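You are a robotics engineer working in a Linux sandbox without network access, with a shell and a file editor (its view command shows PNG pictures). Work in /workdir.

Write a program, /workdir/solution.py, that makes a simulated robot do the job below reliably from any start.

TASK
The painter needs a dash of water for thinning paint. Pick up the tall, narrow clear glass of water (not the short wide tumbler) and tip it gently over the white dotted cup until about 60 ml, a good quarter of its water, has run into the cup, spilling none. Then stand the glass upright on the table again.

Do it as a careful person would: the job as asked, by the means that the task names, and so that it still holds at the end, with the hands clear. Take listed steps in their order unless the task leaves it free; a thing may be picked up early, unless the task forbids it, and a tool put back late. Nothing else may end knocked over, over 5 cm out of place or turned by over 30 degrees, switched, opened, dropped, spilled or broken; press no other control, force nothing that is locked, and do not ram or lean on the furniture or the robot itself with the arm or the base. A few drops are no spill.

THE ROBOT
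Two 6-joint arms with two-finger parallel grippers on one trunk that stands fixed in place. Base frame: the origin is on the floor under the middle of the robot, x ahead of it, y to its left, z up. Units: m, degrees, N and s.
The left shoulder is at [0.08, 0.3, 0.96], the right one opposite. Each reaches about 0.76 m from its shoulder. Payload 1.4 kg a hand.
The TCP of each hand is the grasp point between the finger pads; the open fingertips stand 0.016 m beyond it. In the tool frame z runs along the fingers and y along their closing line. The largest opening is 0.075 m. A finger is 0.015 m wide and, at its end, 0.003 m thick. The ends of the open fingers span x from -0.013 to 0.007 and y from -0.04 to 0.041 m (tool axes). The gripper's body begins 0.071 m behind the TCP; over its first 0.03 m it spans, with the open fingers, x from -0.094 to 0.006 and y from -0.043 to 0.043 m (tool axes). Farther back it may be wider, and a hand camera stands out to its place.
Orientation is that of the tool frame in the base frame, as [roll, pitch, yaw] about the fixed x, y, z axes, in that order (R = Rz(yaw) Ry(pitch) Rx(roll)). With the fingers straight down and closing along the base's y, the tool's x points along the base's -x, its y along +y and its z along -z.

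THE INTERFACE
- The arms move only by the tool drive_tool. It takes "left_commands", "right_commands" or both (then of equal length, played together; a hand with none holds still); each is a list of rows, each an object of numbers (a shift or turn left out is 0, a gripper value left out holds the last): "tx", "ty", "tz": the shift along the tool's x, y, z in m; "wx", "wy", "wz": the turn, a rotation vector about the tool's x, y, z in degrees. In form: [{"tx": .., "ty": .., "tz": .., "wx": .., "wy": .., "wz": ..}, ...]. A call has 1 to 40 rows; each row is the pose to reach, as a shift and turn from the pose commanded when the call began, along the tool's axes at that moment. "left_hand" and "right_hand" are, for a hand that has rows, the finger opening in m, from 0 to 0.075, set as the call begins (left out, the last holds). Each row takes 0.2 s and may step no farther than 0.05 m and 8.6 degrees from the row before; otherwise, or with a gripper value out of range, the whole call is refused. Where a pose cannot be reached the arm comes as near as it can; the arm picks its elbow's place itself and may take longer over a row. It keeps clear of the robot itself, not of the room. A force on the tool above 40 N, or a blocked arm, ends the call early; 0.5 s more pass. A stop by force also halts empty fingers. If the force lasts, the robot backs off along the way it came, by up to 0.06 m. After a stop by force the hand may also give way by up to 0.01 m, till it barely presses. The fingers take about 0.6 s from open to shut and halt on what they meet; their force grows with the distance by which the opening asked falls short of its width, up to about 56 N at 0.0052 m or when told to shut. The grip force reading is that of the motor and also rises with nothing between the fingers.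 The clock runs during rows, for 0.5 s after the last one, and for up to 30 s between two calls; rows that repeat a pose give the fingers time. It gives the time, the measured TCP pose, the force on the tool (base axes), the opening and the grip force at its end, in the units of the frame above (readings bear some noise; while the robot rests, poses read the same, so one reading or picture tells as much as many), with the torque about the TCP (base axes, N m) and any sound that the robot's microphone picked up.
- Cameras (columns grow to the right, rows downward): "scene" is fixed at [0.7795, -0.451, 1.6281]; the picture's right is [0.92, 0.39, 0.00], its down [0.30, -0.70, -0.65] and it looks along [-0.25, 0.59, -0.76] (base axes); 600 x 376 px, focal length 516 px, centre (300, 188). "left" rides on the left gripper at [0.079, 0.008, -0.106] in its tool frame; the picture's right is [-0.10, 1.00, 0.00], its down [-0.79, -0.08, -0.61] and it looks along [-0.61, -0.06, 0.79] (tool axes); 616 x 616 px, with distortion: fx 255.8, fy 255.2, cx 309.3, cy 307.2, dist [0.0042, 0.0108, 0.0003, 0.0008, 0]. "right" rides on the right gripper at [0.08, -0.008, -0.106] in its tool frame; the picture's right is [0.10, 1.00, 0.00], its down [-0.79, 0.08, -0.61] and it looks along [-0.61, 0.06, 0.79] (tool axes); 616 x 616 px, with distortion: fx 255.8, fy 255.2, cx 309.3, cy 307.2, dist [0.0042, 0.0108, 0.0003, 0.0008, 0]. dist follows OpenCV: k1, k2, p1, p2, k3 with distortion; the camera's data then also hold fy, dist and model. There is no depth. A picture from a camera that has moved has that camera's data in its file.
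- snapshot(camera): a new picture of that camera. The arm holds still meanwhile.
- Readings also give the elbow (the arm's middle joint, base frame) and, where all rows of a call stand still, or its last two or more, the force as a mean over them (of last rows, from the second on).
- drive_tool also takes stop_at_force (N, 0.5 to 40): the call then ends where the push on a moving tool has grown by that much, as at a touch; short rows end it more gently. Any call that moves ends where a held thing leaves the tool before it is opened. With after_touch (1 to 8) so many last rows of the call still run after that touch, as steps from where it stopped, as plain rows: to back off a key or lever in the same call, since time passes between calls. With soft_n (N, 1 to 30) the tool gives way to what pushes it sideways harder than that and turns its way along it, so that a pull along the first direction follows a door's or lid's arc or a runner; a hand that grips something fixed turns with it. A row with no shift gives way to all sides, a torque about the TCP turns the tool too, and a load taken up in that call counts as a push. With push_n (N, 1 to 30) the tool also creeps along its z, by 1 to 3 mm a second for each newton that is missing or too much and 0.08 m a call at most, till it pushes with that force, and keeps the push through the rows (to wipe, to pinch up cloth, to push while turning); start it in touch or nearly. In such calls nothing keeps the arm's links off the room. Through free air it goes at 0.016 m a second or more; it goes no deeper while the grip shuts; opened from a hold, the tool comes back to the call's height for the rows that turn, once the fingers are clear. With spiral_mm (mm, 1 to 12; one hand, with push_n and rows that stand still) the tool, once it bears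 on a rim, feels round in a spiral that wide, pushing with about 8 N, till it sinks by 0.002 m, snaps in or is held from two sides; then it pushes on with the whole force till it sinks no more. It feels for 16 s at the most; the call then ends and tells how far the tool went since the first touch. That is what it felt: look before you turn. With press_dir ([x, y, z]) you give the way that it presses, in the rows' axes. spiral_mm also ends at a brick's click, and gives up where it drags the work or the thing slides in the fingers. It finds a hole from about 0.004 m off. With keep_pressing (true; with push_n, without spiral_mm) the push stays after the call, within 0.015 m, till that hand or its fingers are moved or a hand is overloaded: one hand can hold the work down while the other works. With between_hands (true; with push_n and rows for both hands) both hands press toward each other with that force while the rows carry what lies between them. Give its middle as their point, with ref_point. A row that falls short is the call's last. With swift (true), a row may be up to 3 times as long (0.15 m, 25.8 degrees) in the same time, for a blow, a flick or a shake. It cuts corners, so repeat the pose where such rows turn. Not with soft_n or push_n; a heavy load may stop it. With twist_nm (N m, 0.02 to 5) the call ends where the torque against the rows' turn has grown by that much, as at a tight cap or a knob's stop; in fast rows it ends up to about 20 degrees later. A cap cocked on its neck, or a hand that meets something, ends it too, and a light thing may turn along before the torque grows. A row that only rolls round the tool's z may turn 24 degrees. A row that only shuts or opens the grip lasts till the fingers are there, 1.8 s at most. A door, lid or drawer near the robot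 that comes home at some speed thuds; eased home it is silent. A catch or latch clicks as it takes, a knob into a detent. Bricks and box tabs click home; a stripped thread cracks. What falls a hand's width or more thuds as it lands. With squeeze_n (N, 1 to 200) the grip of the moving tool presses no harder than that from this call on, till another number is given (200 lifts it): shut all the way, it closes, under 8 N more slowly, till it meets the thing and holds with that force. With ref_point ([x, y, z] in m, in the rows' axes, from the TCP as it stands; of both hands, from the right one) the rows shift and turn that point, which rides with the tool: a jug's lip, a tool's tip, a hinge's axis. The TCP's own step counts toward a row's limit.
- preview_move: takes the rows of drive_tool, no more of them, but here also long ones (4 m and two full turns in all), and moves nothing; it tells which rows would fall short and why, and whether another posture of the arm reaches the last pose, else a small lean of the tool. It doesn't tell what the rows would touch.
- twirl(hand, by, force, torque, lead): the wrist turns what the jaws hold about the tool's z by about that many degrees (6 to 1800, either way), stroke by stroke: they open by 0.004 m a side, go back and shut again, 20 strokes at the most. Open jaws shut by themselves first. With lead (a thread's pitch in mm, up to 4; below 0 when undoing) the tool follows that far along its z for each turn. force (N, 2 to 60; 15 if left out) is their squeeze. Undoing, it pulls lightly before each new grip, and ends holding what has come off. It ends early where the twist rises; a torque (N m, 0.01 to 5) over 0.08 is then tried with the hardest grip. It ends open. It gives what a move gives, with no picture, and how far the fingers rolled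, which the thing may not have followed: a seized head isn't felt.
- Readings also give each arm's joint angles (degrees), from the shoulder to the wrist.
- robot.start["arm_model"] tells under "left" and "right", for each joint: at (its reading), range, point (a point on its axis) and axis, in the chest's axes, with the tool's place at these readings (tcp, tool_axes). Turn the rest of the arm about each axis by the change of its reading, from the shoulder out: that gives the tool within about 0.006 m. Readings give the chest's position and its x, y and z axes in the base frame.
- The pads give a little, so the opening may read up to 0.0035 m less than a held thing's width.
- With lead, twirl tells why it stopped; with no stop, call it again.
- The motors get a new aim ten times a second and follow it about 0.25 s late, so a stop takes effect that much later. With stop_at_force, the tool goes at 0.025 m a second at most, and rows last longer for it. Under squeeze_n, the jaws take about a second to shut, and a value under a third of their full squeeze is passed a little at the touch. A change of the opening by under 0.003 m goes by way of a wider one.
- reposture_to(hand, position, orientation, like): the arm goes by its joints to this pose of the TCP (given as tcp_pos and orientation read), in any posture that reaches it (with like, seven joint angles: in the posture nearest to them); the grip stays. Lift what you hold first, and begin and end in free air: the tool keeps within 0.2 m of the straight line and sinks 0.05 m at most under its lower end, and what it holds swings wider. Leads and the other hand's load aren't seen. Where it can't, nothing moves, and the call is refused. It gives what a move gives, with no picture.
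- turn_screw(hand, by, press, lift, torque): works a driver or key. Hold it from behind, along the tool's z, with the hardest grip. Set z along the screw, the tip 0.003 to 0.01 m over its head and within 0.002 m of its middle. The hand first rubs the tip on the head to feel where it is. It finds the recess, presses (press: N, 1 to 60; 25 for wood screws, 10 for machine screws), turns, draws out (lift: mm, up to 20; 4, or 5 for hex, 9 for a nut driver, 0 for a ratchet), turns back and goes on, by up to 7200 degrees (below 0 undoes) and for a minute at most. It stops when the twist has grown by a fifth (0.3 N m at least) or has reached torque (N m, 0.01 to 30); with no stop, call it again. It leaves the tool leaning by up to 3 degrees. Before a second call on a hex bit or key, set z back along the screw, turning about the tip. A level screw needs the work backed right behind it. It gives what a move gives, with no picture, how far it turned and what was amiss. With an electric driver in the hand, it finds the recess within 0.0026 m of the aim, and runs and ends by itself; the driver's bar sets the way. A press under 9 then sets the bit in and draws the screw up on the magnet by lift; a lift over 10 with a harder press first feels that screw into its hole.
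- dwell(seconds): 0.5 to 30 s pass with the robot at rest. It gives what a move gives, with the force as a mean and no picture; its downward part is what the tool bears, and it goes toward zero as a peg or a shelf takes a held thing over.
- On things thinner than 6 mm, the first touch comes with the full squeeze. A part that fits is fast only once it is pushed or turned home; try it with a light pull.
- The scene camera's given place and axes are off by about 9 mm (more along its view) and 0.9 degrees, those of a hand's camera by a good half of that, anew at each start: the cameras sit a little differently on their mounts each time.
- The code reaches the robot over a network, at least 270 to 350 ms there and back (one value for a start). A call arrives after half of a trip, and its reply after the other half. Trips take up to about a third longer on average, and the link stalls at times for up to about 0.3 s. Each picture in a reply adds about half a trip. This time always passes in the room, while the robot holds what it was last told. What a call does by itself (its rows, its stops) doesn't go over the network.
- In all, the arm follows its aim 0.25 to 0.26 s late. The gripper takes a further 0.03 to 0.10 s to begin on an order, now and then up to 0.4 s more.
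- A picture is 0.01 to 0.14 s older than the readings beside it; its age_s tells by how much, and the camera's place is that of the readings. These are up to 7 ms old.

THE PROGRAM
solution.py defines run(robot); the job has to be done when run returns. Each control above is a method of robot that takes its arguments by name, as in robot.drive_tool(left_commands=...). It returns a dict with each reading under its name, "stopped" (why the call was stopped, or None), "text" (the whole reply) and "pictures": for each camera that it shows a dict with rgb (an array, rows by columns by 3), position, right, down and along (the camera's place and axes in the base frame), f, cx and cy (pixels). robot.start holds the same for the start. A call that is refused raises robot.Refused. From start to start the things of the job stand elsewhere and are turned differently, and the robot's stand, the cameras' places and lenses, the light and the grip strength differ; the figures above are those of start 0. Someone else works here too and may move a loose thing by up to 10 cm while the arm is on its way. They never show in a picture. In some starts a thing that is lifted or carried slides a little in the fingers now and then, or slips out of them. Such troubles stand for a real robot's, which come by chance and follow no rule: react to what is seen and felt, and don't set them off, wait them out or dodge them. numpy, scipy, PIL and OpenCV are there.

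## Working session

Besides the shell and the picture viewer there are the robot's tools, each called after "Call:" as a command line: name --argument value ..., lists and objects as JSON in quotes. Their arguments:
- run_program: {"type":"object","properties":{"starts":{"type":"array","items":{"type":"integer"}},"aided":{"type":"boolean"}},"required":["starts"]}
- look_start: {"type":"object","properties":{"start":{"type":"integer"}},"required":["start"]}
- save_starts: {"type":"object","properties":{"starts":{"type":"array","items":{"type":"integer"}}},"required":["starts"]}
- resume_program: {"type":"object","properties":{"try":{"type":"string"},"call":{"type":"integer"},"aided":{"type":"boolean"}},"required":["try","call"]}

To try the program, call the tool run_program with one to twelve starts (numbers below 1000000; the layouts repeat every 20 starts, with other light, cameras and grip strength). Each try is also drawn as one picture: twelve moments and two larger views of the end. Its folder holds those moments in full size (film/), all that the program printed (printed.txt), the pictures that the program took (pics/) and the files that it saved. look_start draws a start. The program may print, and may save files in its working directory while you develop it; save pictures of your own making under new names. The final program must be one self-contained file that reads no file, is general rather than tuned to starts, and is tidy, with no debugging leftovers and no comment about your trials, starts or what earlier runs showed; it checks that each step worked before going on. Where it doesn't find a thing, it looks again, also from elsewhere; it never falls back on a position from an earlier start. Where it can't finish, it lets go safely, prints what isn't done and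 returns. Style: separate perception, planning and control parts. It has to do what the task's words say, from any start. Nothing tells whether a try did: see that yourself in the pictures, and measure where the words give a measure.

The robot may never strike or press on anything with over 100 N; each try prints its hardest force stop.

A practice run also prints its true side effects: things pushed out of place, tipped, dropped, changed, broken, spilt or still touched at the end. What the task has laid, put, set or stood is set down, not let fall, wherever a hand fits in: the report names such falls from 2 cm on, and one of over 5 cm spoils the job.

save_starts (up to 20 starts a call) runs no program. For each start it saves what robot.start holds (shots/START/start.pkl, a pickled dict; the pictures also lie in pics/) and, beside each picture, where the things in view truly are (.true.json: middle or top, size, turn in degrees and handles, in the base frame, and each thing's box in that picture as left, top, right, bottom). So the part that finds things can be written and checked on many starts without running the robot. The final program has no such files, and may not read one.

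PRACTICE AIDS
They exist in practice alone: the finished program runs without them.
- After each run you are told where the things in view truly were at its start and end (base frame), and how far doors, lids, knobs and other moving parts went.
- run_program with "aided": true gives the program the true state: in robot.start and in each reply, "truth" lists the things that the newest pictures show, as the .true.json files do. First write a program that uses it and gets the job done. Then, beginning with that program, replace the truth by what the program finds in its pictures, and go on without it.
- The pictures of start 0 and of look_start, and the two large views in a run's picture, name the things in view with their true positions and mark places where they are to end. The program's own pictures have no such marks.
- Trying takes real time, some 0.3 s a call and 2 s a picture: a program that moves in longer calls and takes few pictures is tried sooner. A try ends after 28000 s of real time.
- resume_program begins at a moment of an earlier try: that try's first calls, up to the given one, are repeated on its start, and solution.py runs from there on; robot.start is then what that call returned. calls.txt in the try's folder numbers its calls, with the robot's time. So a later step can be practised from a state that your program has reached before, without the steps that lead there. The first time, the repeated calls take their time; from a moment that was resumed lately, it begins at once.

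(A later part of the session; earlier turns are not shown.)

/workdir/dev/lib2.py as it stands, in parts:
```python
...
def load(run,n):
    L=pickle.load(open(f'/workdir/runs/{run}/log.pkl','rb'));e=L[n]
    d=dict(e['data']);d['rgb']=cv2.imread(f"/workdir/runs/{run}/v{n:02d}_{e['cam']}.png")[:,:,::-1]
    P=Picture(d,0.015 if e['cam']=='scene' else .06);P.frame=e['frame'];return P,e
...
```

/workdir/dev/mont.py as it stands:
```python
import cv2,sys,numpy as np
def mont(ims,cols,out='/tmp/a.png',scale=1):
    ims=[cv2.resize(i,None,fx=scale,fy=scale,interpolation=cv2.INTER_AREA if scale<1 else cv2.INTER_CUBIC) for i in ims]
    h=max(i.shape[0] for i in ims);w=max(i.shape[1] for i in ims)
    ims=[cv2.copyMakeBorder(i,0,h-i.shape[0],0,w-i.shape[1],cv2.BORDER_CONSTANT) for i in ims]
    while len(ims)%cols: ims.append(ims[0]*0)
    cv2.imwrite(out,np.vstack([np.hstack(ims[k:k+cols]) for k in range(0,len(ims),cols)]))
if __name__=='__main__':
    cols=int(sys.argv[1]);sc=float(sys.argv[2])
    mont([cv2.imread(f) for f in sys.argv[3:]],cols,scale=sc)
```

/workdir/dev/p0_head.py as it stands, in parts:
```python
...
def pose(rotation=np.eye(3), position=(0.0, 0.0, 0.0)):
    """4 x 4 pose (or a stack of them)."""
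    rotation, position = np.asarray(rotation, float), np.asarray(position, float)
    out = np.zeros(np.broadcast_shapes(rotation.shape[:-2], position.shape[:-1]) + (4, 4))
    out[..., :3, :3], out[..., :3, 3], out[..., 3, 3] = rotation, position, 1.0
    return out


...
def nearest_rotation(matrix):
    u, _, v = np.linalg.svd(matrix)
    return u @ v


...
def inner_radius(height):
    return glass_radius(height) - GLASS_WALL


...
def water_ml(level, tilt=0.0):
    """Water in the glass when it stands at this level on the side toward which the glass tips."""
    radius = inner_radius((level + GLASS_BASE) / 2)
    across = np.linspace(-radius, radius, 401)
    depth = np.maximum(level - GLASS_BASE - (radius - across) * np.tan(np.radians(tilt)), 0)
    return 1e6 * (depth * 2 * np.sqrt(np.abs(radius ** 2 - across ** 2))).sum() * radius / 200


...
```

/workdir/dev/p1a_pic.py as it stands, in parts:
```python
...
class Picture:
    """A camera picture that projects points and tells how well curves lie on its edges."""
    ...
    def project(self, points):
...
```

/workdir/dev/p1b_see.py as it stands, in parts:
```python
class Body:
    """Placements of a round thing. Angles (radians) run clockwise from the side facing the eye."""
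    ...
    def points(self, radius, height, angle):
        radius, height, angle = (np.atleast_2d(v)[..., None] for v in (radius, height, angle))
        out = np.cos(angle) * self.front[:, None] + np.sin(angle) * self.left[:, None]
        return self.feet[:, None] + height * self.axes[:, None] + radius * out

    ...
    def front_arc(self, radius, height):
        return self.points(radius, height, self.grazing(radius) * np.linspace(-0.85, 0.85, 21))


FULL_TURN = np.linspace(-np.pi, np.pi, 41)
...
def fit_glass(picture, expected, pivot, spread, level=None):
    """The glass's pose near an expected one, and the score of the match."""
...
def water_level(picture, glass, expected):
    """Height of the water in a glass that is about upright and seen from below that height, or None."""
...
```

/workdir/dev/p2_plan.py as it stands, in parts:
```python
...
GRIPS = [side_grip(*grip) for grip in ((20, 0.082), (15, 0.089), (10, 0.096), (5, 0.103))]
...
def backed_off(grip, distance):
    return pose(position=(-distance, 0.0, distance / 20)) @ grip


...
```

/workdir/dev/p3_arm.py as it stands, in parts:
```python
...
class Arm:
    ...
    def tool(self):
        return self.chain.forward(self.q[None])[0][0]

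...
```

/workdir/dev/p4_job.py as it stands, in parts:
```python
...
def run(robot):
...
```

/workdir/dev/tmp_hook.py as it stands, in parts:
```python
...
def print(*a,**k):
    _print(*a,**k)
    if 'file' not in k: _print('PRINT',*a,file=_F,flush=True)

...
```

View /workdir/runs/022_start1006/film.png

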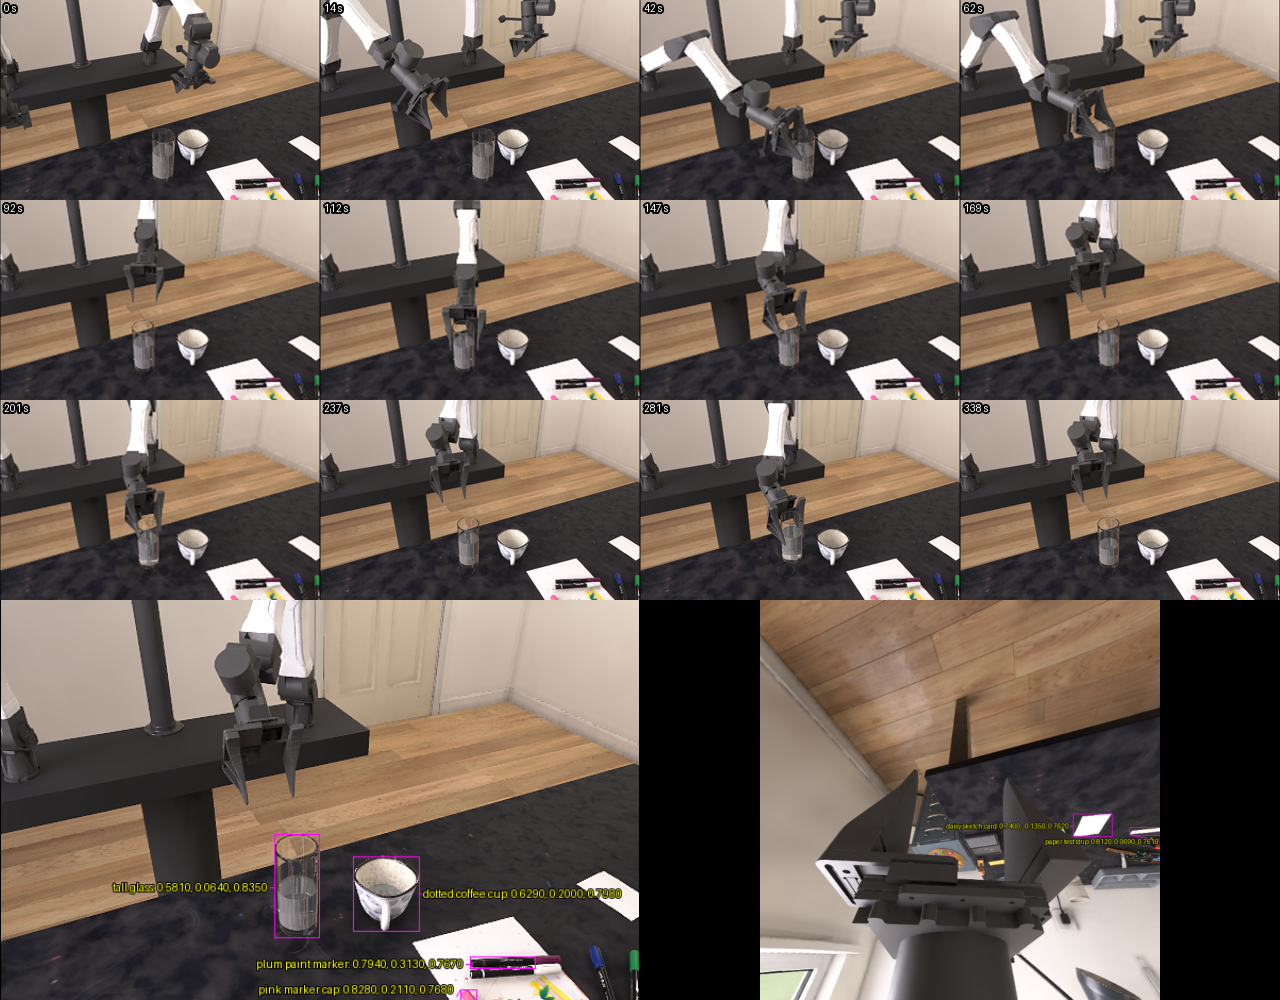

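```bash
cd /workdir/dev; cat wl1.py; cat lib2.py; cat drops.py; cat ../runs/022_start1006/calls.txt | cut -c1-150 | head -60; cat ../runs/022_start1006/pics/023_right.json; ls ../runs/022_start1006/film
```

```text
from lib2 import *
from mont import mont
def glass_pose(P,e):
    if e['grip'] is not None: return e['tool']@np.linalg.inv(e['grip'])
    return fit_glass(P,e['place'],P.position,Job.NEXT_SIGHT,e['level'])[0]
def crop(run,n,G=None,size=380):
    P,e=load(run,n);G=glass_pose(P,e) if G is None else G
    im=cv2.imread(f"/workdir/runs/{run}/v{n:02d}_{e['cam']}.png")
    b=Body(G[None,:3,3],G[:3,2],P.position)
    pts=P.project(np.vstack([b.points(.034,h,FULL_TURN)[0] for h in (.04,.12)]))
    c=(pts.min(0)+pts.max(0))/2;r=(pts.max(0)-pts.min(0)).max()/2*1.1;k=size/(2*r)
    M=np.array([[-k,0,size/2+k*c[0]],[0,-k,size/2+k*c[1]]])
    o=cv2.warpAffine(im,M,(size,size),flags=cv2.INTER_CUBIC)
    for h in range(60,101,10):
        p=P.project(b.front_arc(inner_radius(h/1e3),h/1e3))[0]@M[:,:2].T+M[:,2]
        for q in (p[0],p[-1],p[10]): cv2.circle(o,tuple(np.int32(q)),1,(0,0,255),-1)
        cv2.putText(o,str(h),tuple(np.int32(p[0]+(4,0))),0,.35,(0,0,255))
    cv2.putText(o,f'{run[-2:]}:{n}',(2,14),0,.5,(0,255,0))
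    return o
if __name__=='__main__':
    mont([crop(*a.split(':')[:1],int(a.split(':')[1])) for a in sys.argv[1:]],4)
import os,sys,pickle,glob,cv2,numpy as np
src=''.join(open('/workdir/dev/'+f).read() for f in 'p0_head.py p1a_pic.py p1b_see.py p2_plan.py p3_arm.py p4_job.py'.split())
exec(compile(src,'parts','exec'),globals())
def load(run,n):
    L=pickle.load(open(f'/workdir/runs/{run}/log.pkl','rb'));e=L[n]
    d=dict(e['data']);d['rgb']=cv2.imread(f"/workdir/runs/{run}/v{n:02d}_{e['cam']}.png")[:,:,::-1]
    P=Picture(d,0.015 if e['cam']=='scene' else .06);P.frame=e['frame'];return P,e
def logs(run): return pickle.load(open(f'/workdir/runs/{run}/log.pkl','rb'))
# first / last film frame round the cup, enlarged
exec(open('/workdir/dev/lib2.py').read())
from mont import mont
import json
ims=[]
for r in sys.argv[1:]:
    r=r.rstrip('/');fs=sorted(glob.glob(r+'/film/*.png'));a,b=cv2.imread(fs[0]),cv2.imread(fs[-1])
    d=json.load(open(r+'/pics/000_scene.json'));d['rgb']=cv2.imread(r+'/pics/000_scene.png')
    P=table_picture(dict(d,rgb=d['rgb'][:,:,::-1]));cup=find_cup(P)
    if cup is None: cup=Cup(logs(os.path.basename(r))[1]['cup'][0],0)
    P=Picture(d);k=a.shape[1]/d['rgb'].shape[1];c=P.project(cup.foot+(0,-.03,0.02))*k;h=0.13*d['f']/np.linalg.norm(P.position-cup.foot)*k
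    M=np.array([[150/h,0,150-c[0]*150/h],[0,150/h,150-c[1]*150/h]])
    for im in (a,b):
        o=cv2.warpAffine(im,M,(300,300),flags=cv2.INTER_CUBIC);o=(255*(o/255.)**.65).astype(np.uint8)
        cv2.putText(o,os.path.basename(r)[4:],(3,14),0,.5,(0,255,255));ims.append(o)
mont(ims,4 if len(ims)<=12 else 6)
1 1.2 s reposture_to
2 2.5 s reposture_to
3 2.8 s snapshot
4 13.4 s drive_tool
5 13.7 s snapshot
6 19.3 s snapshot
7 26.2 s drive_tool
8 26.5 s snapshot
9 31.0 s drive_tool
10 31.3 s snapshot
11 35.4 s drive_tool
12 35.7 s snapshot
13 42.0 s drive_tool
14 42.3 s snapshot
15 51.9 s drive_tool
16 52.2 s snapshot
17 57.0 s snapshot
18 62.3 s drive_tool
19 62.6 s snapshot
20 68.2 s drive_tool
21 70.9 s drive_tool
22 71.2 s snapshot
23 77.9 s drive_tool
24 78.9 s reposture_to
25 80.6 s reposture_to
26 80.8 s snapshot
27 92.0 s drive_tool
28 92.3 s snapshot
29 96.2 s snapshot
30 101.8 s drive_tool
31 102.1 s snapshot
32 106.6 s drive_tool
33 106.9 s snapshot
34 112.0 s drive_tool
35 112.3 s snapshot
36 116.3 s drive_tool
37 116.6 s snapshot
38 123.2 s drive_tool
39 123.5 s snapshot
40 127.6 s snapshot
41 133.7 s drive_tool
42 134.0 s snapshot
43 139.6 s snapshot
44 147.3 s drive_tool
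45 150.1 s drive_tool
46 150.4 s snapshot
47 155.1 s drive_tool
48 156.9 s reposture_to
49 157.9 s reposture_to
50 158.3 s snapshot
51 169.1 s drive_tool
52 169.4 s snapshot
53 174.7 s snapshot
54 179.9 s drive_tool
55 180.2 s snapshot
56 184.6 s drive_tool
57 184.8 s snapshot
58 189.5 s drive_tool
59 189.8 s snapshot
60 194.4 s drive_tool
{"position": [0.4942, -0.015, 0.8437], "right": [-0.557, 0.8288, -0.0532], "down": [-0.49, -0.2763, 0.8268], "along": [0.6705, 0.4866, 0.56], "f": 255.8, "cx": 309.3, "cy": 307.2, "fy": 255.2, "dist": [0.0042, 0.0108, 0.0003, 0.0008, 0], "model": "radial", "age_s": 0.097}00_0s.png
01_14s.png
02_42s.png
03_62s.png
04_92s.png
05_112s.png
06_147s.png
07_169s.png
08_201s.png
09_237s.png
10_281s.png
11_338s.png
```

```bash
cd /workdir/dev; cat mont.py; ls ../runs/022_start1006/pics/*.png | xargs -n1 basename | tr '\n' ' '; cat > seq.py <<'E'
# usage: seq.py run name... : hand pictures, turned upright, side by side
import sys,cv2,numpy as np
from mont import mont
r=sys.argv[1];ims=[]
for n in sys.argv[2:]:
    im=cv2.imread(f'{r}/pics/{n}.png')
    if 'scene' not in n: im=cv2.rotate(im,cv2.ROTATE_180)[120:616,100:516]
    im=cv2.resize(im,(320,380),interpolation=cv2.INTER_AREA).copy()
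    cv2.putText(im,n,(3,14),0,.5,(0,255,255));ims.append(im)
mont(ims,4)
E
python seq.py ../runs/022_start1006 019_right 022_right 023_right 027_right 050_left 053_left 056_left 057_left 081_left 084_left 085_left 089_left
```

```text
import cv2,sys,numpy as np
def mont(ims,cols,out='/tmp/a.png',scale=1):
    ims=[cv2.resize(i,None,fx=scale,fy=scale,interpolation=cv2.INTER_AREA if scale<1 else cv2.INTER_CUBIC) for i in ims]
    h=max(i.shape[0] for i in ims);w=max(i.shape[1] for i in ims)
    ims=[cv2.copyMakeBorder(i,0,h-i.shape[0],0,w-i.shape[1],cv2.BORDER_CONSTANT) for i in ims]
    while len(ims)%cols: ims.append(ims[0]*0)
    cv2.imwrite(out,np.vstack([np.hstack(ims[k:k+cols]) for k in range(0,len(ims),cols)]))
if __name__=='__main__':
    cols=int(sys.argv[1]);sc=float(sys.argv[2])
    mont([cv2.imread(f) for f in sys.argv[3:]],cols,scale=sc)
000_left.png 000_right.png 000_scene.png 003_scene.png 006_scene.png 007_right.png 011_right.png 013_right.png 016_right.png 019_right.png 022_right.png 023_right.png 027_right.png 031_right.png 036_scene.png 039_scene.png 040_left.png 043_left.png 045_left.png 048_left.png 050_left.png 053_left.png 054_scene.png 056_left.png 057_left.png 062_left.png 067_scene.png 070_scene.png 071_left.png 074_left.png 076_left.png 079_left.png 081_left.png 084_left.png 085_left.png 089_left.png 093_scene.png 095_scene.png 096_left.png 098_left.png 101_left.png 103_left.png 105_left.png 108_left.png 109_scene.png 111_left.png 112_scene.png 114_left.png 116_left.png 120_left.png 122_left.png 125_left.png 128_left.png 
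```

View /tmp/a.png

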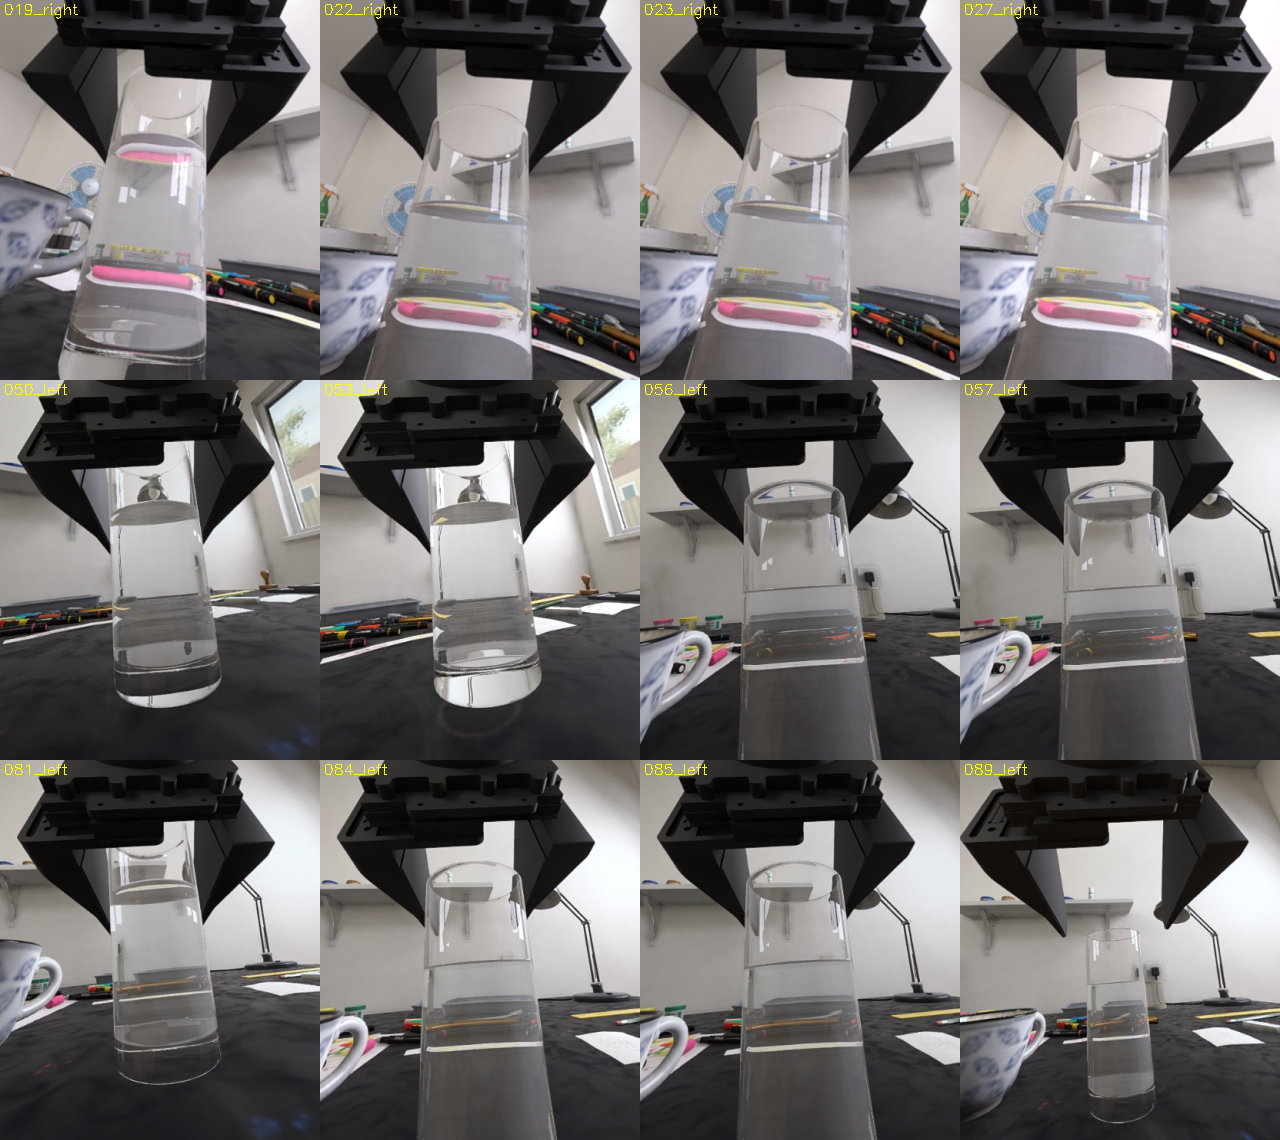

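```bash
cd /workdir/dev; cat > verify.py <<'E'
# usage: verify.py run...  : glass before and after (first / last in-hand picture, and the released one), with a mm scale
exec(open('/workdir/dev/lib2.py').read())
from mont import mont
import json,re
from multiprocessing import Pool
def pic(f):
    d=json.load(open(f[:-4]+'.json'));d['rgb']=cv2.imread(f)[:,:,::-1];return Picture(d,.06)
def mount(hand):
    s=1 if hand=='left' else -1
    return pose(nearest_rotation(np.array([(-.1*s,1,0),(-.79,-.08*s,-.61),(-.61,-.06*s,.79)]).T),(.079,.008*s,-.106))
def find(f,back):
    P=pic(f);tool=P.frame@np.linalg.inv(mount('left' if 'left' in f else 'right'));best=(None,-1)
    for g in GRIPS:
        e=tool@np.linalg.inv(backed_off(g,back))
        r=fit_glass(P,e,P.position if back else tool[:3,3],(.012,.004,.012,2.5,3,3 if back else 0))
        if r[1]>best[1]: best=r
    r=fit_glass(P,best[0],P.position,(.002,.001,.002,.6,.6,.6))
    return P,r[0],r[1]
def crop(f,back,guess,label,size=320):
    P,G,s=find(f,back);lv=water_level(P,G,guess)
    im=cv2.imread(f);b=Body(G[None,:3,3],G[:3,2],P.position)
    pts=P.project(np.vstack([b.points(.034,h,FULL_TURN)[0] for h in (.045,.115)]))
    c=(pts.min(0)+pts.max(0))/2;r=(pts.max(0)-pts.min(0)).max()/2*1.05;k=size/(2*r)
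    M=np.array([[-k,0,size/2+k*c[0]],[0,-k,size/2+k*c[1]]])
    o=cv2.warpAffine(im,M,(size,size),flags=cv2.INTER_CUBIC)
    for h in range(60,101,5):
        p=P.project(b.front_arc(inner_radius(h/1e3),h/1e3))[0]@M[:,:2].T+M[:,2]
        for q in (p[0],p[-1],p[10]): cv2.circle(o,tuple(np.int32(q)),1,(0,0,255),-1)
        if h%10==0: cv2.putText(o,str(h),tuple(np.int32(p[0]+(4,0))),0,.35,(0,0,255))
    cv2.putText(o,f'{label} {os.path.basename(f)[:3]} '+(f'{lv*1e3:.1f}' if lv else '-'),(2,14),0,.5,(0,255,0),2)
    return o,lv,s
def one(r):
    r=r.rstrip('/');fs=sorted(f for f in glob.glob(r+'/pics/*.png'));hands=[f for f in fs if 'scene' not in f and '/000_' not in f]
    # tipped pictures: the camera's right axis is far from level
    tipped=[i for i,f in enumerate(hands) if abs(json.load(open(f[:-4]+'.json'))['right'][2])>.4]
    first=hands[tipped[0]-1];lab=r.split('start')[-1]
    a=crop(first,0,.0966,lab);b=crop(hands[-2],0,.075,lab)
    ml=water_ml(a[1])-water_ml(b[1]) if a[1] and b[1] else np.nan
    print(lab,f'before {a[1] or 0:.4f} after {b[1] or 0:.4f} -> {ml:.0f} ml  (fits {a[2]:.2f} {b[2]:.2f});',open(r+'/printed.txt').read().replace('\n',' '))
    return [a[0],b[0]]
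if __name__=='__main__':
    with Pool(4) as p: ims=sum(p.map(one,sys.argv[1:]),[])
    mont(ims,4)
E
OMP_NUM_THREADS=1 python verify.py ../runs/022_*; cp /tmp/a.png /tmp/v.png; python drops.py ../runs/022_*
```

```text
1001 before 0.0967 after 0.0765 -> 55 ml  (fits 0.55 0.57); About 57 ml have left the glass. 
1014 before 0.0977 after 0.0752 -> 62 ml  (fits 0.57 0.58); About 58 ml have left the glass. 
1006 before 0.0967 after 0.0743 -> 62 ml  (fits 0.51 0.53); Trouble: the glass has slid in the fingers. Trouble: the glass has slid in the fingers. Trouble: the glass has slid in the fingers. About 61 ml have left the glass. 
1004 before 0.0970 after 0.0740 -> 63 ml  (fits 0.52 0.50); About 63 ml have left the glass. 
```

View /tmp/v.png

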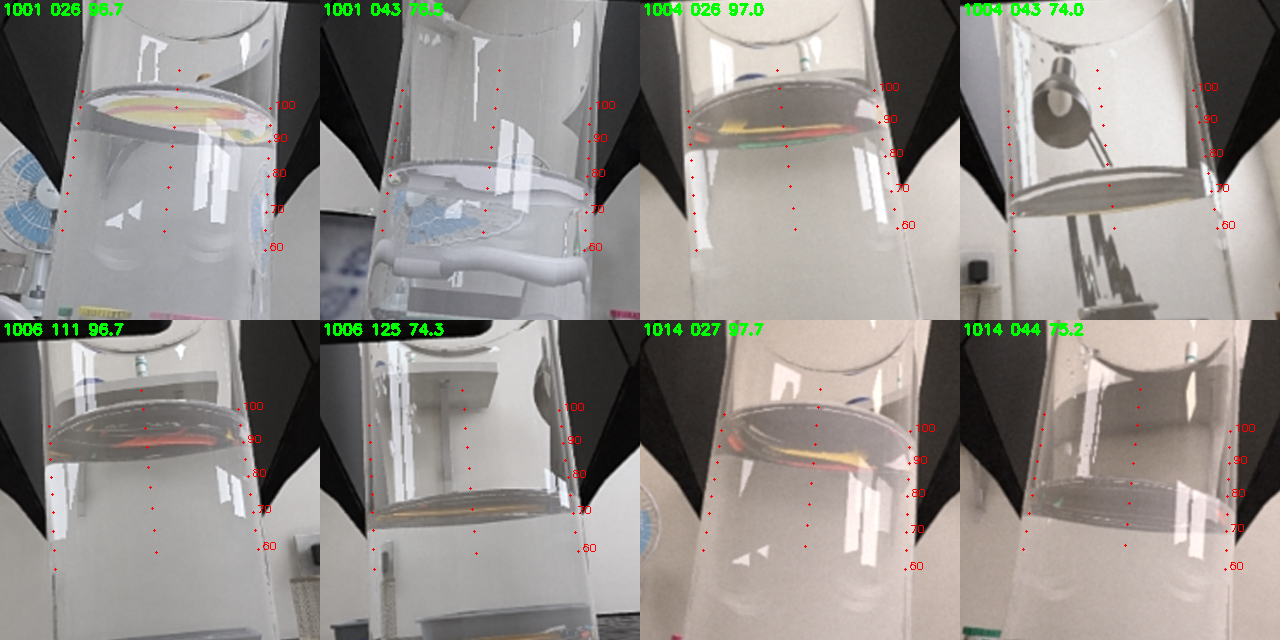

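View /tmp/a.png

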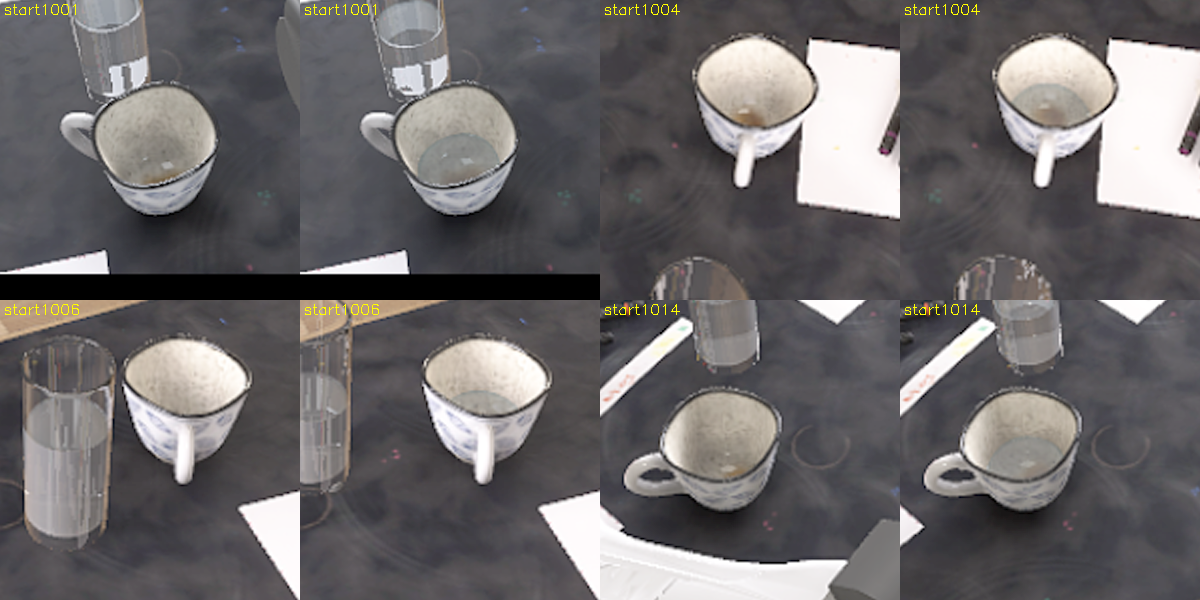

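Call:
run_program --starts '[1000,1002,1003,1005,1007,1008,1009,1010]'

```text
start 1000: the program ran to its end; ended at 140 s after 37 calls; force stops 0; side effects: none; picture: runs/023_start1000/film.png
truly, at the start (base frame, m): tall glass middle [0.728, -0.018, 0.835], turned -131.0 degrees; dotted coffee cup middle [0.614, 0.138, 0.798], turned -88.0 degrees; painting table top [0.87, 0.2, 0.76], turned -90.0 degrees; title card middle [0.725, -0.375, 0.762], its own corners [[0.685, -0.313, 0.76], [0.689, -0.44, 0.76], [0.765, -0.437, 0.76], [0.761, -0.31, 0.76]], 100% lying open; eraser middle [0.75, -0.27, 0.766], turned -164.0 degrees; daisy sketch card middle [0.74, -0.185, 0.762], its own corners [[0.691, -0.144, 0.76], [0.684, -0.217, 0.76], [0.789, -0.226, 0.76], [0.795, -0.153, 0.76]], 100% lying open; plum paint marker middle [0.794, 0.263, 0.767], turned -125.0 degrees; ink pad middle [0.76, -0.525, 0.768], turned -90.0 degrees; white paint marker middle [0.808, 0.249, 0.768], turned -155.0 degrees; blank watercolour card middle [0.75, 0.535, 0.761], its own corners [[0.695, 0.568, 0.76], [0.7, 0.495, 0.76], [0.805, 0.502, 0.76], [0.8, 0.576, 0.76]], 100% lying open
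truly, at the end (base frame, m): tall glass middle [0.622, -0.03, 0.835], turned -129.0 degrees; dotted coffee cup middle [0.614, 0.138, 0.798], turned -88.0 degrees; painting table top [0.87, 0.2, 0.76], turned -90.0 degrees; daisy sketch card middle [0.74, -0.185, 0.762], its own corners [[0.691, -0.144, 0.76], [0.684, -0.217, 0.76], [0.789, -0.226, 0.76], [0.795, -0.153, 0.76]], 100% lying open; eraser middle [0.75, -0.27, 0.766], turned -164.0 degrees; paper test strip middle [0.812, 0.019, 0.761], its own corners [[0.799, 0.098, 0.76], [0.804, -0.06, 0.76], [0.826, -0.059, 0.76], [0.82, 0.098, 0.76]], 100% lying open; title card middle [0.725, -0.375, 0.762], its own corners [[0.685, -0.313, 0.76], [0.689, -0.44, 0.76], [0.765, -0.437, 0.76], [0.761, -0.31, 0.76]], 100% lying open; gold marker cap middle [0.902, -0.096, 0.768], turned -124.0 degrees; orange paint marker middle [0.898, 0.006, 0.767], turned -123.0 degrees; drawing pencil middle [0.84, -0.33, 0.764], turned -78.0 degrees; pink marker cap middle [0.828, 0.161, 0.768], turned 147.0 degrees
Trouble: the right arm cannot reach where it has to go.
About 61 ml have left the glass.

start 1002: the program ran to its end; ended at 137 s after 35 calls; force stops 0; side effects: none; picture: runs/023_start1002/film.png
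truly, at the start (base frame, m): tall glass middle [0.518, -0.053, 0.835], turned 69.0 degrees; dotted coffee cup middle [0.543, 0.248, 0.798], turned -85.0 degrees; title card middle [0.675, -0.325, 0.762], its own corners [[0.635, -0.263, 0.76], [0.639, -0.39, 0.76], [0.715, -0.387, 0.76], [0.711, -0.26, 0.76]], 100% lying open; eraser middle [0.7, -0.22, 0.766], turned -164.0 degrees; daisy sketch card middle [0.69, -0.135, 0.762], its own corners [[0.641, -0.094, 0.76], [0.634, -0.167, 0.76], [0.739, -0.176, 0.76], [0.745, -0.103, 0.76]], 100% lying open; ink pad middle [0.71, -0.475, 0.768], turned -90.0 degrees; plum paint marker middle [0.744, 0.313, 0.767], turned -125.0 degrees; stained backing sheet middle [0.776, 0.28, 0.76], its own corners [[0.666, 0.385, 0.76], [0.644, 0.205, 0.761], [0.887, 0.175, 0.761], [0.909, 0.356, 0.76]], 100% lying open; drawing pencil middle [0.79, -0.28, 0.764], turned -78.0 degrees; pink marker cap middle [0.778, 0.211, 0.768], turned 147.0 degrees; blank watercolour card middle [0.7, 0.585, 0.761], its own corners [[0.645, 0.618, 0.76], [0.65, 0.545, 0.76], [0.755, 0.552, 0.76], [0.75, 0.626, 0.76]], 100% lying open; flower painting middle [0.818, 0.284, 0.762], its own corners [[0.739, 0.342, 0.761], [0.739, 0.226, 0.761], [0.898, 0.226, 0.763], [0.897, 0.342, 0.766]], 100% lying open
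truly, at the end (base frame, m): tall glass middle [0.519, -0.053, 0.835], turned 70.0 degrees; dotted coffee cup middle [0.543, 0.248, 0.798], turned -85.0 degrees; daisy sketch card middle [0.69, -0.135, 0.762], its own corners [[0.641, -0.094, 0.76], [0.634, -0.167, 0.76], [0.739, -0.176, 0.76], [0.745, -0.103, 0.76]], 100% lying open; paper test strip middle [0.762, 0.069, 0.761], its own corners [[0.749, 0.148, 0.76], [0.754, -0.01, 0.76], [0.776, -0.009, 0.76], [0.77, 0.148, 0.76]], 100% lying open; eraser middle [0.7, -0.22, 0.766], turned -164.0 degrees; title card middle [0.675, -0.325, 0.762], its own corners [[0.635, -0.263, 0.76], [0.639, -0.39, 0.76], [0.715, -0.387, 0.76], [0.711, -0.26, 0.76]], 100% lying open; pink paint marker middle [0.806, 0.161, 0.766], turned -110.0 degrees
About 64 ml have left the glass.

start 1003: the program ran to its end; ended at 227 s after 63 calls; force stops 0; side effects: none; picture: runs/023_start1003/film.png
truly, at the start (base frame, m): tall glass middle [0.526, -0.151, 0.835], turned -123.0 degrees; dotted coffee cup middle [0.543, 0.15, 0.798], turned -105.0 degrees; painting table top [0.82, 0.2, 0.76], turned -90.0 degrees; title card middle [0.675, -0.375, 0.762], its own corners [[0.635, -0.313, 0.76], [0.639, -0.44, 0.76], [0.715, -0.437, 0.76], [0.711, -0.31, 0.76]], 100% lying open; eraser middle [0.7, -0.27, 0.766], turned -164.0 degrees; daisy sketch card middle [0.69, -0.185, 0.762], its own corners [[0.641, -0.144, 0.76], [0.634, -0.217, 0.76], [0.739, -0.226, 0.76], [0.745, -0.153, 0.76]], 100% lying open; plum paint marker middle [0.744, 0.263, 0.767], turned -125.0 degrees; white paint marker middle [0.758, 0.249, 0.768], turned -155.0 degrees; plum marker cap middle [0.763, 0.307, 0.769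], turned -126.0 degrees; ink pad middle [0.71, -0.525, 0.768], turned -90.0 degrees; white marker cap middle [0.775, 0.294, 0.769], turned -155.0 degrees; blank watercolour card middle [0.7, 0.535, 0.761], its own corners [[0.645, 0.568, 0.76], [0.65, 0.495, 0.76], [0.755, 0.502, 0.76], [0.75, 0.576, 0.76]], 100% lying open; stained backing sheet middle [0.776, 0.23, 0.76], its own corners [[0.666, 0.335, 0.76], [0.644, 0.155, 0.761], [0.887, 0.125, 0.761], [0.909, 0.306, 0.76]], 100% lying open; drawing pencil middle [0.79, -0.33, 0.764], turned -78.0 degrees; dark blue marker cap middle [0.792, 0.378, 0.767], turned -37.0 degrees; pink marker cap middle [0.778, 0.161, 0.768], turned 147.0 degrees
truly, at the end (base frame, m): tall glass middle [0.529, -0.019, 0.835], turned -85.0 degrees; dotted coffee cup middle [0.543, 0.15, 0.798], turned -104.0 degrees; painting table top [0.82, 0.2, 0.76], turned -90.0 degrees; paper test strip middle [0.762, 0.019, 0.761], its own corners [[0.749, 0.098, 0.76], [0.754, -0.06, 0.76], [0.776, -0.059, 0.76], [0.77, 0.098, 0.76]], 100% lying open; daisy sketch card middle [0.69, -0.185, 0.762], its own corners [[0.641, -0.144, 0.76], [0.634, -0.217, 0.76], [0.739, -0.226, 0.76], [0.745, -0.153, 0.76]], 100% lying open; pink marker cap middle [0.778, 0.161, 0.768], turned 147.0 degrees; plum paint marker middle [0.744, 0.263, 0.767], turned -125.0 degrees; white paint marker middle [0.758, 0.249, 0.768], turned -155.0 degrees; pink paint marker middle [0.806, 0.111, 0.766], turned -110.0 degrees; title card middle [0.675, -0.375, 0.762], its own corners [[0.635, -0.313, 0.76], [0.639, -0.44, 0.76], [0.715, -0.437, 0.76], [0.711, -0.31, 0.76]], 100% lying open; stained backing sheet middle [0.776, 0.23, 0.76], its own corners [[0.666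, 0.335, 0.76], [0.644, 0.155, 0.761], [0.887, 0.125, 0.761], [0.909, 0.306, 0.76]], 100% lying open
Trouble: the glass has slid in the fingers.
About 58 ml have left the glass.

start 1005: the program ran to its end; ended at 376 s after 103 calls; force stops 0; side effects: none; picture: runs/023_start1005/film.png
truly, at the start (base frame, m): tall glass middle [0.539, 0.023, 0.835], turned 81.0 degrees; dotted coffee cup middle [0.593, 0.153, 0.798], turned -126.0 degrees; painting table top [0.82, 0.25, 0.76], turned -90.0 degrees; title card middle [0.675, -0.325, 0.762], its own corners [[0.635, -0.263, 0.76], [0.639, -0.39, 0.76], [0.715, -0.387, 0.76], [0.711, -0.26, 0.76]], 100% lying open; eraser middle [0.7, -0.22, 0.766], turned -164.0 degrees; daisy sketch card middle [0.69, -0.135, 0.762], its own corners [[0.641, -0.094, 0.76], [0.634, -0.167, 0.76], [0.739, -0.176, 0.76], [0.745, -0.103, 0.76]], 100% lying open; ink pad middle [0.71, -0.475, 0.768], turned -90.0 degrees; plum paint marker middle [0.744, 0.313, 0.767], turned -125.0 degrees; white paint marker middle [0.758, 0.299, 0.768], turned -155.0 degrees; plum marker cap middle [0.763, 0.357, 0.769], turned -126.0 degrees; stained backing sheet middle [0.776, 0.28, 0.76], its own corners [[0.666, 0.385, 0.76], [0.644, 0.205, 0.761], [0.887, 0.175, 0.761], [0.909, 0.356, 0.76]], 100% lying open; white marker cap middle [0.775, 0.344, 0.769], turned -155.0 degrees; pink marker cap middle [0.778, 0.211, 0.768], turned 147.0 degrees; drawing pencil middle [0.79, -0.28, 0.764], turned -78.0 degrees; dark blue marker cap middle [0.792, 0.428, 0.767], turned -37.0 degrees; blank watercolour card middle [0.7, 0.585, 0.761], its own corners [[0.645, 0.618, 0.76], [0.65, 0.545, 0.76], [0.755, 0.552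, 0.76], [0.75, 0.626, 0.76]], 100% lying open
truly, at the end (base frame, m): tall glass middle [0.538, 0.02, 0.835], turned 97.0 degrees; dotted coffee cup middle [0.593, 0.153, 0.798], turned -125.0 degrees; painting table top [0.82, 0.25, 0.76], turned -90.0 degrees; paper test strip middle [0.762, 0.069, 0.761], its own corners [[0.749, 0.148, 0.76], [0.754, -0.01, 0.76], [0.776, -0.009, 0.76], [0.77, 0.148, 0.76]], 100% lying open; daisy sketch card middle [0.69, -0.135, 0.762], its own corners [[0.641, -0.094, 0.76], [0.634, -0.167, 0.76], [0.739, -0.176, 0.76], [0.745, -0.103, 0.76]], 100% lying open; pink marker cap middle [0.778, 0.211, 0.768], turned 147.0 degrees; plum paint marker middle [0.744, 0.313, 0.767], turned -125.0 degrees; white paint marker middle [0.758, 0.299, 0.768], turned -155.0 degrees; pink paint marker middle [0.806, 0.161, 0.766], turned -110.0 degrees; stained backing sheet middle [0.776, 0.28, 0.76], its own corners [[0.666, 0.385, 0.76], [0.644, 0.205, 0.761], [0.887, 0.175, 0.761], [0.909, 0.356, 0.76]], 100% lying open; title card middle [0.675, -0.325, 0.762], its own corners [[0.635, -0.263, 0.76], [0.639, -0.39, 0.76], [0.715, -0.387, 0.76], [0.711, -0.26, 0.76]], 100% lying open
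Trouble: the glass has slid in the fingers.
Trouble: the glass has slid in the fingers.
Trouble: the glass has slid in the fingers.
About 64 ml have left the glass.

start 1007: the program ran to its end; ended at 137 s after 35 calls; force stops 0; side effects: none; picture: runs/023_start1007/film.png
truly, at the start (base frame, m): tall glass middle [0.564, -0.015, 0.835], turned 29.0 degrees; dotted coffee cup middle [0.588, 0.209, 0.798], turned 66.0 degrees; painting table top [0.87, 0.25, 0.76], turned -90.0 degrees; title card middle [0.725, -0.325, 0.762], its own corners [[0.685, -0.263, 0.76], [0.689, -0.39, 0.76], [0.765, -0.387, 0.76], [0.761, -0.26, 0.76]], 100% lying open; eraser middle [0.75, -0.22, 0.766], turned -164.0 degrees; daisy sketch card middle [0.74, -0.135, 0.762], its own corners [[0.691, -0.094, 0.76], [0.684, -0.167, 0.76], [0.789, -0.176, 0.76], [0.795, -0.103, 0.76]], 100% lying open; plum paint marker middle [0.794, 0.313, 0.767], turned -125.0 degrees; white paint marker middle [0.808, 0.299, 0.768], turned -155.0 degrees; plum marker cap middle [0.813, 0.357, 0.769], turned -126.0 degrees; white marker cap middle [0.825, 0.344, 0.769], turned -155.0 degrees; stained backing sheet middle [0.826, 0.28, 0.76], its own corners [[0.716, 0.385, 0.76], [0.694, 0.205, 0.761], [0.937, 0.175, 0.761], [0.959, 0.356, 0.76]], 100% lying open
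truly, at the end (base frame, m): tall glass middle [0.567, -0.014, 0.835], turned 29.0 degrees; dotted coffee cup middle [0.588, 0.209, 0.798], turned 66.0 degrees; painting table top [0.87, 0.25, 0.76], turned -90.0 degrees; daisy sketch card middle [0.74, -0.135, 0.762], its own corners [[0.691, -0.094, 0.76], [0.684, -0.167, 0.76], [0.789, -0.176, 0.76], [0.795, -0.103, 0.76]], 100% lying open; paper test strip middle [0.812, 0.069, 0.761], its own corners [[0.799, 0.148, 0.76], [0.804, -0.01, 0.76], [0.826, -0.009, 0.76], [0.82, 0.148, 0.76]], 100% lying open; pink marker cap middle [0.828, 0.211, 0.768], turned 147.0 degrees; eraser middle [0.75, -0.22, 0.766], turned -164.0 degrees; pink paint marker middle [0.856, 0.161, 0.766], turned -110.0 degrees
About 62 ml have left the glass.

start 1008: the program ran to its end; ended at 145 s after 35 calls; force stops 0; side effects: none; picture: runs/023_start1008/film.png
truly, at the start (base frame, m): tall glass middle [0.708, 0.026, 0.835], turned 103.0 degrees; dotted coffee cup middle [0.58, 0.212, 0.798], turned -142.0 degrees; painting table top [0.82, 0.25, 0.76], turned -90.0 degrees; title card middle [0.675, -0.325, 0.762], its own corners [[0.635, -0.263, 0.76], [0.639, -0.39, 0.76], [0.715, -0.387, 0.76], [0.711, -0.26, 0.76]], 100% lying open; eraser middle [0.7, -0.22, 0.766], turned -164.0 degrees; daisy sketch card middle [0.69, -0.135, 0.762], its own corners [[0.641, -0.094, 0.76], [0.634, -0.167, 0.76], [0.739, -0.176, 0.76], [0.745, -0.103, 0.76]], 100% lying open; ink pad middle [0.71, -0.475, 0.768], turned -90.0 degrees; plum paint marker middle [0.744, 0.313, 0.767], turned -125.0 degrees; white paint marker middle [0.758, 0.299, 0.768], turned -155.0 degrees; plum marker cap middle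 [0.763, 0.357, 0.769], turned -126.0 degrees; stained backing sheet middle [0.776, 0.28, 0.76], its own corners [[0.666, 0.385, 0.76], [0.644, 0.205, 0.761], [0.887, 0.175, 0.761], [0.909, 0.356, 0.76]], 100% lying open; white marker cap middle [0.775, 0.344, 0.769], turned -155.0 degrees; pink marker cap middle [0.778, 0.211, 0.768], turned 147.0 degrees; drawing pencil middle [0.79, -0.28, 0.764], turned -78.0 degrees; dark blue marker cap middle [0.792, 0.428, 0.767], turned -37.0 degrees; blank watercolour card middle [0.7, 0.585, 0.761], its own corners [[0.645, 0.618, 0.76], [0.65, 0.545, 0.76], [0.755, 0.552, 0.76], [0.75, 0.626, 0.76]], 100% lying open
truly, at the end (base frame, m): tall glass middle [0.709, 0.026, 0.835], turned 102.0 degrees; dotted coffee cup middle [0.58, 0.212, 0.798], turned -142.0 degrees; painting table top [0.82, 0.25, 0.76], turned -90.0 degrees; paper test strip middle [0.762, 0.069, 0.761], its own corners [[0.749, 0.148, 0.76], [0.754, -0.01, 0.76], [0.776, -0.009, 0.76], [0.77, 0.148, 0.76]], 100% lying open; daisy sketch card middle [0.69, -0.135, 0.762], its own corners [[0.641, -0.094, 0.76], [0.634, -0.167, 0.76], [0.739, -0.176, 0.76], [0.745, -0.103, 0.76]], 100% lying open; pink paint marker middle [0.806, 0.161, 0.766], turned -110.0 degrees; pink marker cap middle [0.778, 0.211, 0.768], turned 147.0 degrees; yellow paint marker middle [0.843, 0.106, 0.767], turned -123.0 degrees; orange paint marker middle [0.848, 0.056, 0.767], turned -123.0 degrees; gold marker cap middle [0.852, -0.046, 0.768], turned -124.0 degrees; white paint marker middle [0.758, 0.299, 0.768], turned -155.0 degrees; plum paint marker middle [0.744, 0.313, 0.767], turned -125.0 degrees; eraser middle [0.7, -0.22, 0.766], turned -164.0 degrees; red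 paint marker middle [0.875, 0.125, 0.767], turned -126.0 degrees; stained backing sheet middle [0.776, 0.28, 0.76], its own corners [[0.666, 0.385, 0.76], [0.644, 0.205, 0.761], [0.887, 0.175, 0.761], [0.909, 0.356, 0.76]], 100% lying open; orange marker cap middle [0.874, 0.097, 0.767], turned -123.0 degrees
About 63 ml have left the glass.

start 1009: the program ran to its end; ended at 136 s after 35 calls; force stops 0; side effects: none; picture: runs/023_start1009/film.png
truly, at the start (base frame, m): tall glass middle [0.556, -0.084, 0.835], turned -104.0 degrees; dotted coffee cup middle [0.542, 0.162, 0.798], turned 162.0 degrees; painting table top [0.77, 0.2, 0.76], turned -90.0 degrees; title card middle [0.625, -0.375, 0.762], its own corners [[0.585, -0.313, 0.76], [0.589, -0.44, 0.76], [0.665, -0.437, 0.76], [0.661, -0.31, 0.76]], 100% lying open; eraser middle [0.65, -0.27, 0.766], turned -164.0 degrees; daisy sketch card middle [0.64, -0.185, 0.762], its own corners [[0.591, -0.144, 0.76], [0.584, -0.217, 0.76], [0.689, -0.226, 0.76], [0.695, -0.153, 0.76]], 100% lying open; plum paint marker middle [0.694, 0.263, 0.767], turned -125.0 degrees; white paint marker middle [0.708, 0.249, 0.768], turned -155.0 degrees; plum marker cap middle [0.713, 0.307, 0.769], turned -126.0 degrees; ink pad middle [0.66, -0.525, 0.768], turned -90.0 degrees; white marker cap middle [0.725, 0.294, 0.769], turned -155.0 degrees; stained backing sheet middle [0.726, 0.23, 0.76], its own corners [[0.616, 0.335, 0.76], [0.594, 0.155, 0.761], [0.837, 0.125, 0.761], [0.859, 0.306, 0.76]], 100% lying open; drawing pencil middle [0.74, -0.33, 0.764], turned -78.0 degrees; blank watercolour card middle [0.65, 0.535, 0.761], its own corners [[0.595, 0.568, 0.76], [0.6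, 0.495, 0.76], [0.705, 0.502, 0.76], [0.7, 0.576, 0.76]], 100% lying open; pink marker cap middle [0.728, 0.161, 0.768], turned 147.0 degrees; flower painting middle [0.768, 0.234, 0.762], its own corners [[0.689, 0.292, 0.761], [0.689, 0.176, 0.761], [0.848, 0.176, 0.763], [0.847, 0.292, 0.766]], 100% lying open
truly, at the end (base frame, m): tall glass middle [0.555, -0.083, 0.835], turned -104.0 degrees; dotted coffee cup middle [0.542, 0.162, 0.798], turned 162.0 degrees; paper test strip middle [0.712, 0.019, 0.761], its own corners [[0.699, 0.098, 0.76], [0.704, -0.06, 0.76], [0.726, -0.059, 0.76], [0.72, 0.098, 0.76]], 100% lying open; daisy sketch card middle [0.64, -0.185, 0.762], its own corners [[0.591, -0.144, 0.76], [0.584, -0.217, 0.76], [0.689, -0.226, 0.76], [0.695, -0.153, 0.76]], 100% lying open; pink paint marker middle [0.756, 0.111, 0.766], turned -110.0 degrees; eraser middle [0.65, -0.27, 0.766], turned -164.0 degrees; yellow paint marker middle [0.793, 0.056, 0.767], turned -123.0 degrees; orange paint marker middle [0.798, 0.006, 0.767], turned -123.0 degrees; title card middle [0.625, -0.375, 0.762], its own corners [[0.585, -0.313, 0.76], [0.589, -0.44, 0.76], [0.665, -0.437, 0.76], [0.661, -0.31, 0.76]], 100% lying open; stained backing sheet middle [0.726, 0.23, 0.76], its own corners [[0.616, 0.335, 0.76], [0.594, 0.155, 0.761], [0.837, 0.125, 0.761], [0.859, 0.306, 0.76]], 100% lying open; gold marker cap middle [0.802, -0.096, 0.768], turned -124.0 degrees; ink pad middle [0.66, -0.525, 0.768], turned -90.0 degrees; red paint marker middle [0.825, 0.075, 0.767], turned -126.0 degrees; orange marker cap middle [0.824, 0.047, 0.767], turned -123.0 degrees; yellow marker cap middle [0.82, 0.096, 0.767], turned -123.0 degrees; gold metallic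 marker middle [0.828, -0.056, 0.767], turned -124.0 degrees
About 63 ml have left the glass.

start 1010: the program ran to its end; ended at 154 s after 35 calls; force stops 0; side effects: none; picture: runs/023_start1010/film.png
truly, at the start (base frame, m): tall glass middle [0.684, -0.052, 0.835], turned 49.0 degrees; dotted coffee cup middle [0.656, 0.16, 0.798], turned 124.0 degrees; painting table top [0.87, 0.2, 0.76], turned -90.0 degrees; title card middle [0.725, -0.375, 0.762], its own corners [[0.685, -0.313, 0.76], [0.689, -0.44, 0.76], [0.765, -0.437, 0.76], [0.761, -0.31, 0.76]], 100% lying open; eraser middle [0.75, -0.27, 0.766], turned -164.0 degrees; daisy sketch card middle [0.74, -0.185, 0.762], its own corners [[0.691, -0.144, 0.76], [0.684, -0.217, 0.76], [0.789, -0.226, 0.76], [0.795, -0.153, 0.76]], 100% lying open; plum paint marker middle [0.794, 0.263, 0.767], turned -125.0 degrees; ink pad middle [0.76, -0.525, 0.768], turned -90.0 degrees; white paint marker middle [0.808, 0.249, 0.768], turned -155.0 degrees; plum marker cap middle [0.813, 0.307, 0.769], turned -126.0 degrees; blank watercolour card middle [0.75, 0.535, 0.761], its own corners [[0.695, 0.568, 0.76], [0.7, 0.495, 0.76], [0.805, 0.502, 0.76], [0.8, 0.576, 0.76]], 100% lying open; white marker cap middle [0.825, 0.294, 0.769], turned -155.0 degrees
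truly, at the end (base frame, m): tall glass middle [0.687, -0.049, 0.835], turned 49.0 degrees; dotted coffee cup middle [0.656, 0.16, 0.798], turned 124.0 degrees; painting table top [0.87, 0.2, 0.76], turned -90.0 degrees; paper test strip middle [0.812, 0.019, 0.761], its own corners [[0.799, 0.098, 0.76], [0.804, -0.06, 0.76], [0.826, -0.059, 0.76], [0.82, 0.098, 0.76]], 100% lying open; daisy sketch card middle [0.74, -0.185, 0.762], its own corners [[0.691, -0.144, 0.76], [0.684, -0.217, 0.76], [0.789, -0.226, 0.76], [0.795, -0.153, 0.76]], 100% lying open; pink marker cap middle [0.828, 0.161, 0.768], turned 147.0 degrees; pink paint marker middle [0.856, 0.111, 0.766], turned -110.0 degrees; plum paint marker middle [0.794, 0.263, 0.767], turned -125.0 degrees; white paint marker middle [0.808, 0.249, 0.768], turned -155.0 degrees; yellow paint marker middle [0.893, 0.056, 0.767], turned -123.0 degrees; orange paint marker middle [0.898, 0.006, 0.767], turned -123.0 degrees; stained backing sheet middle [0.826, 0.23, 0.76], its own corners [[0.716, 0.335, 0.76], [0.694, 0.155, 0.761], [0.937, 0.125, 0.761], [0.959, 0.306, 0.76]], 100% lying open; eraser middle [0.75, -0.27, 0.766], turned -164.0 degrees; gold marker cap middle [0.902, -0.096, 0.768], turned -124.0 degrees; red paint marker middle [0.925, 0.075, 0.767], turned -126.0 degrees; orange marker cap middle [0.924, 0.047, 0.767], turned -123.0 degrees
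About 57 ml have left the glass.
```

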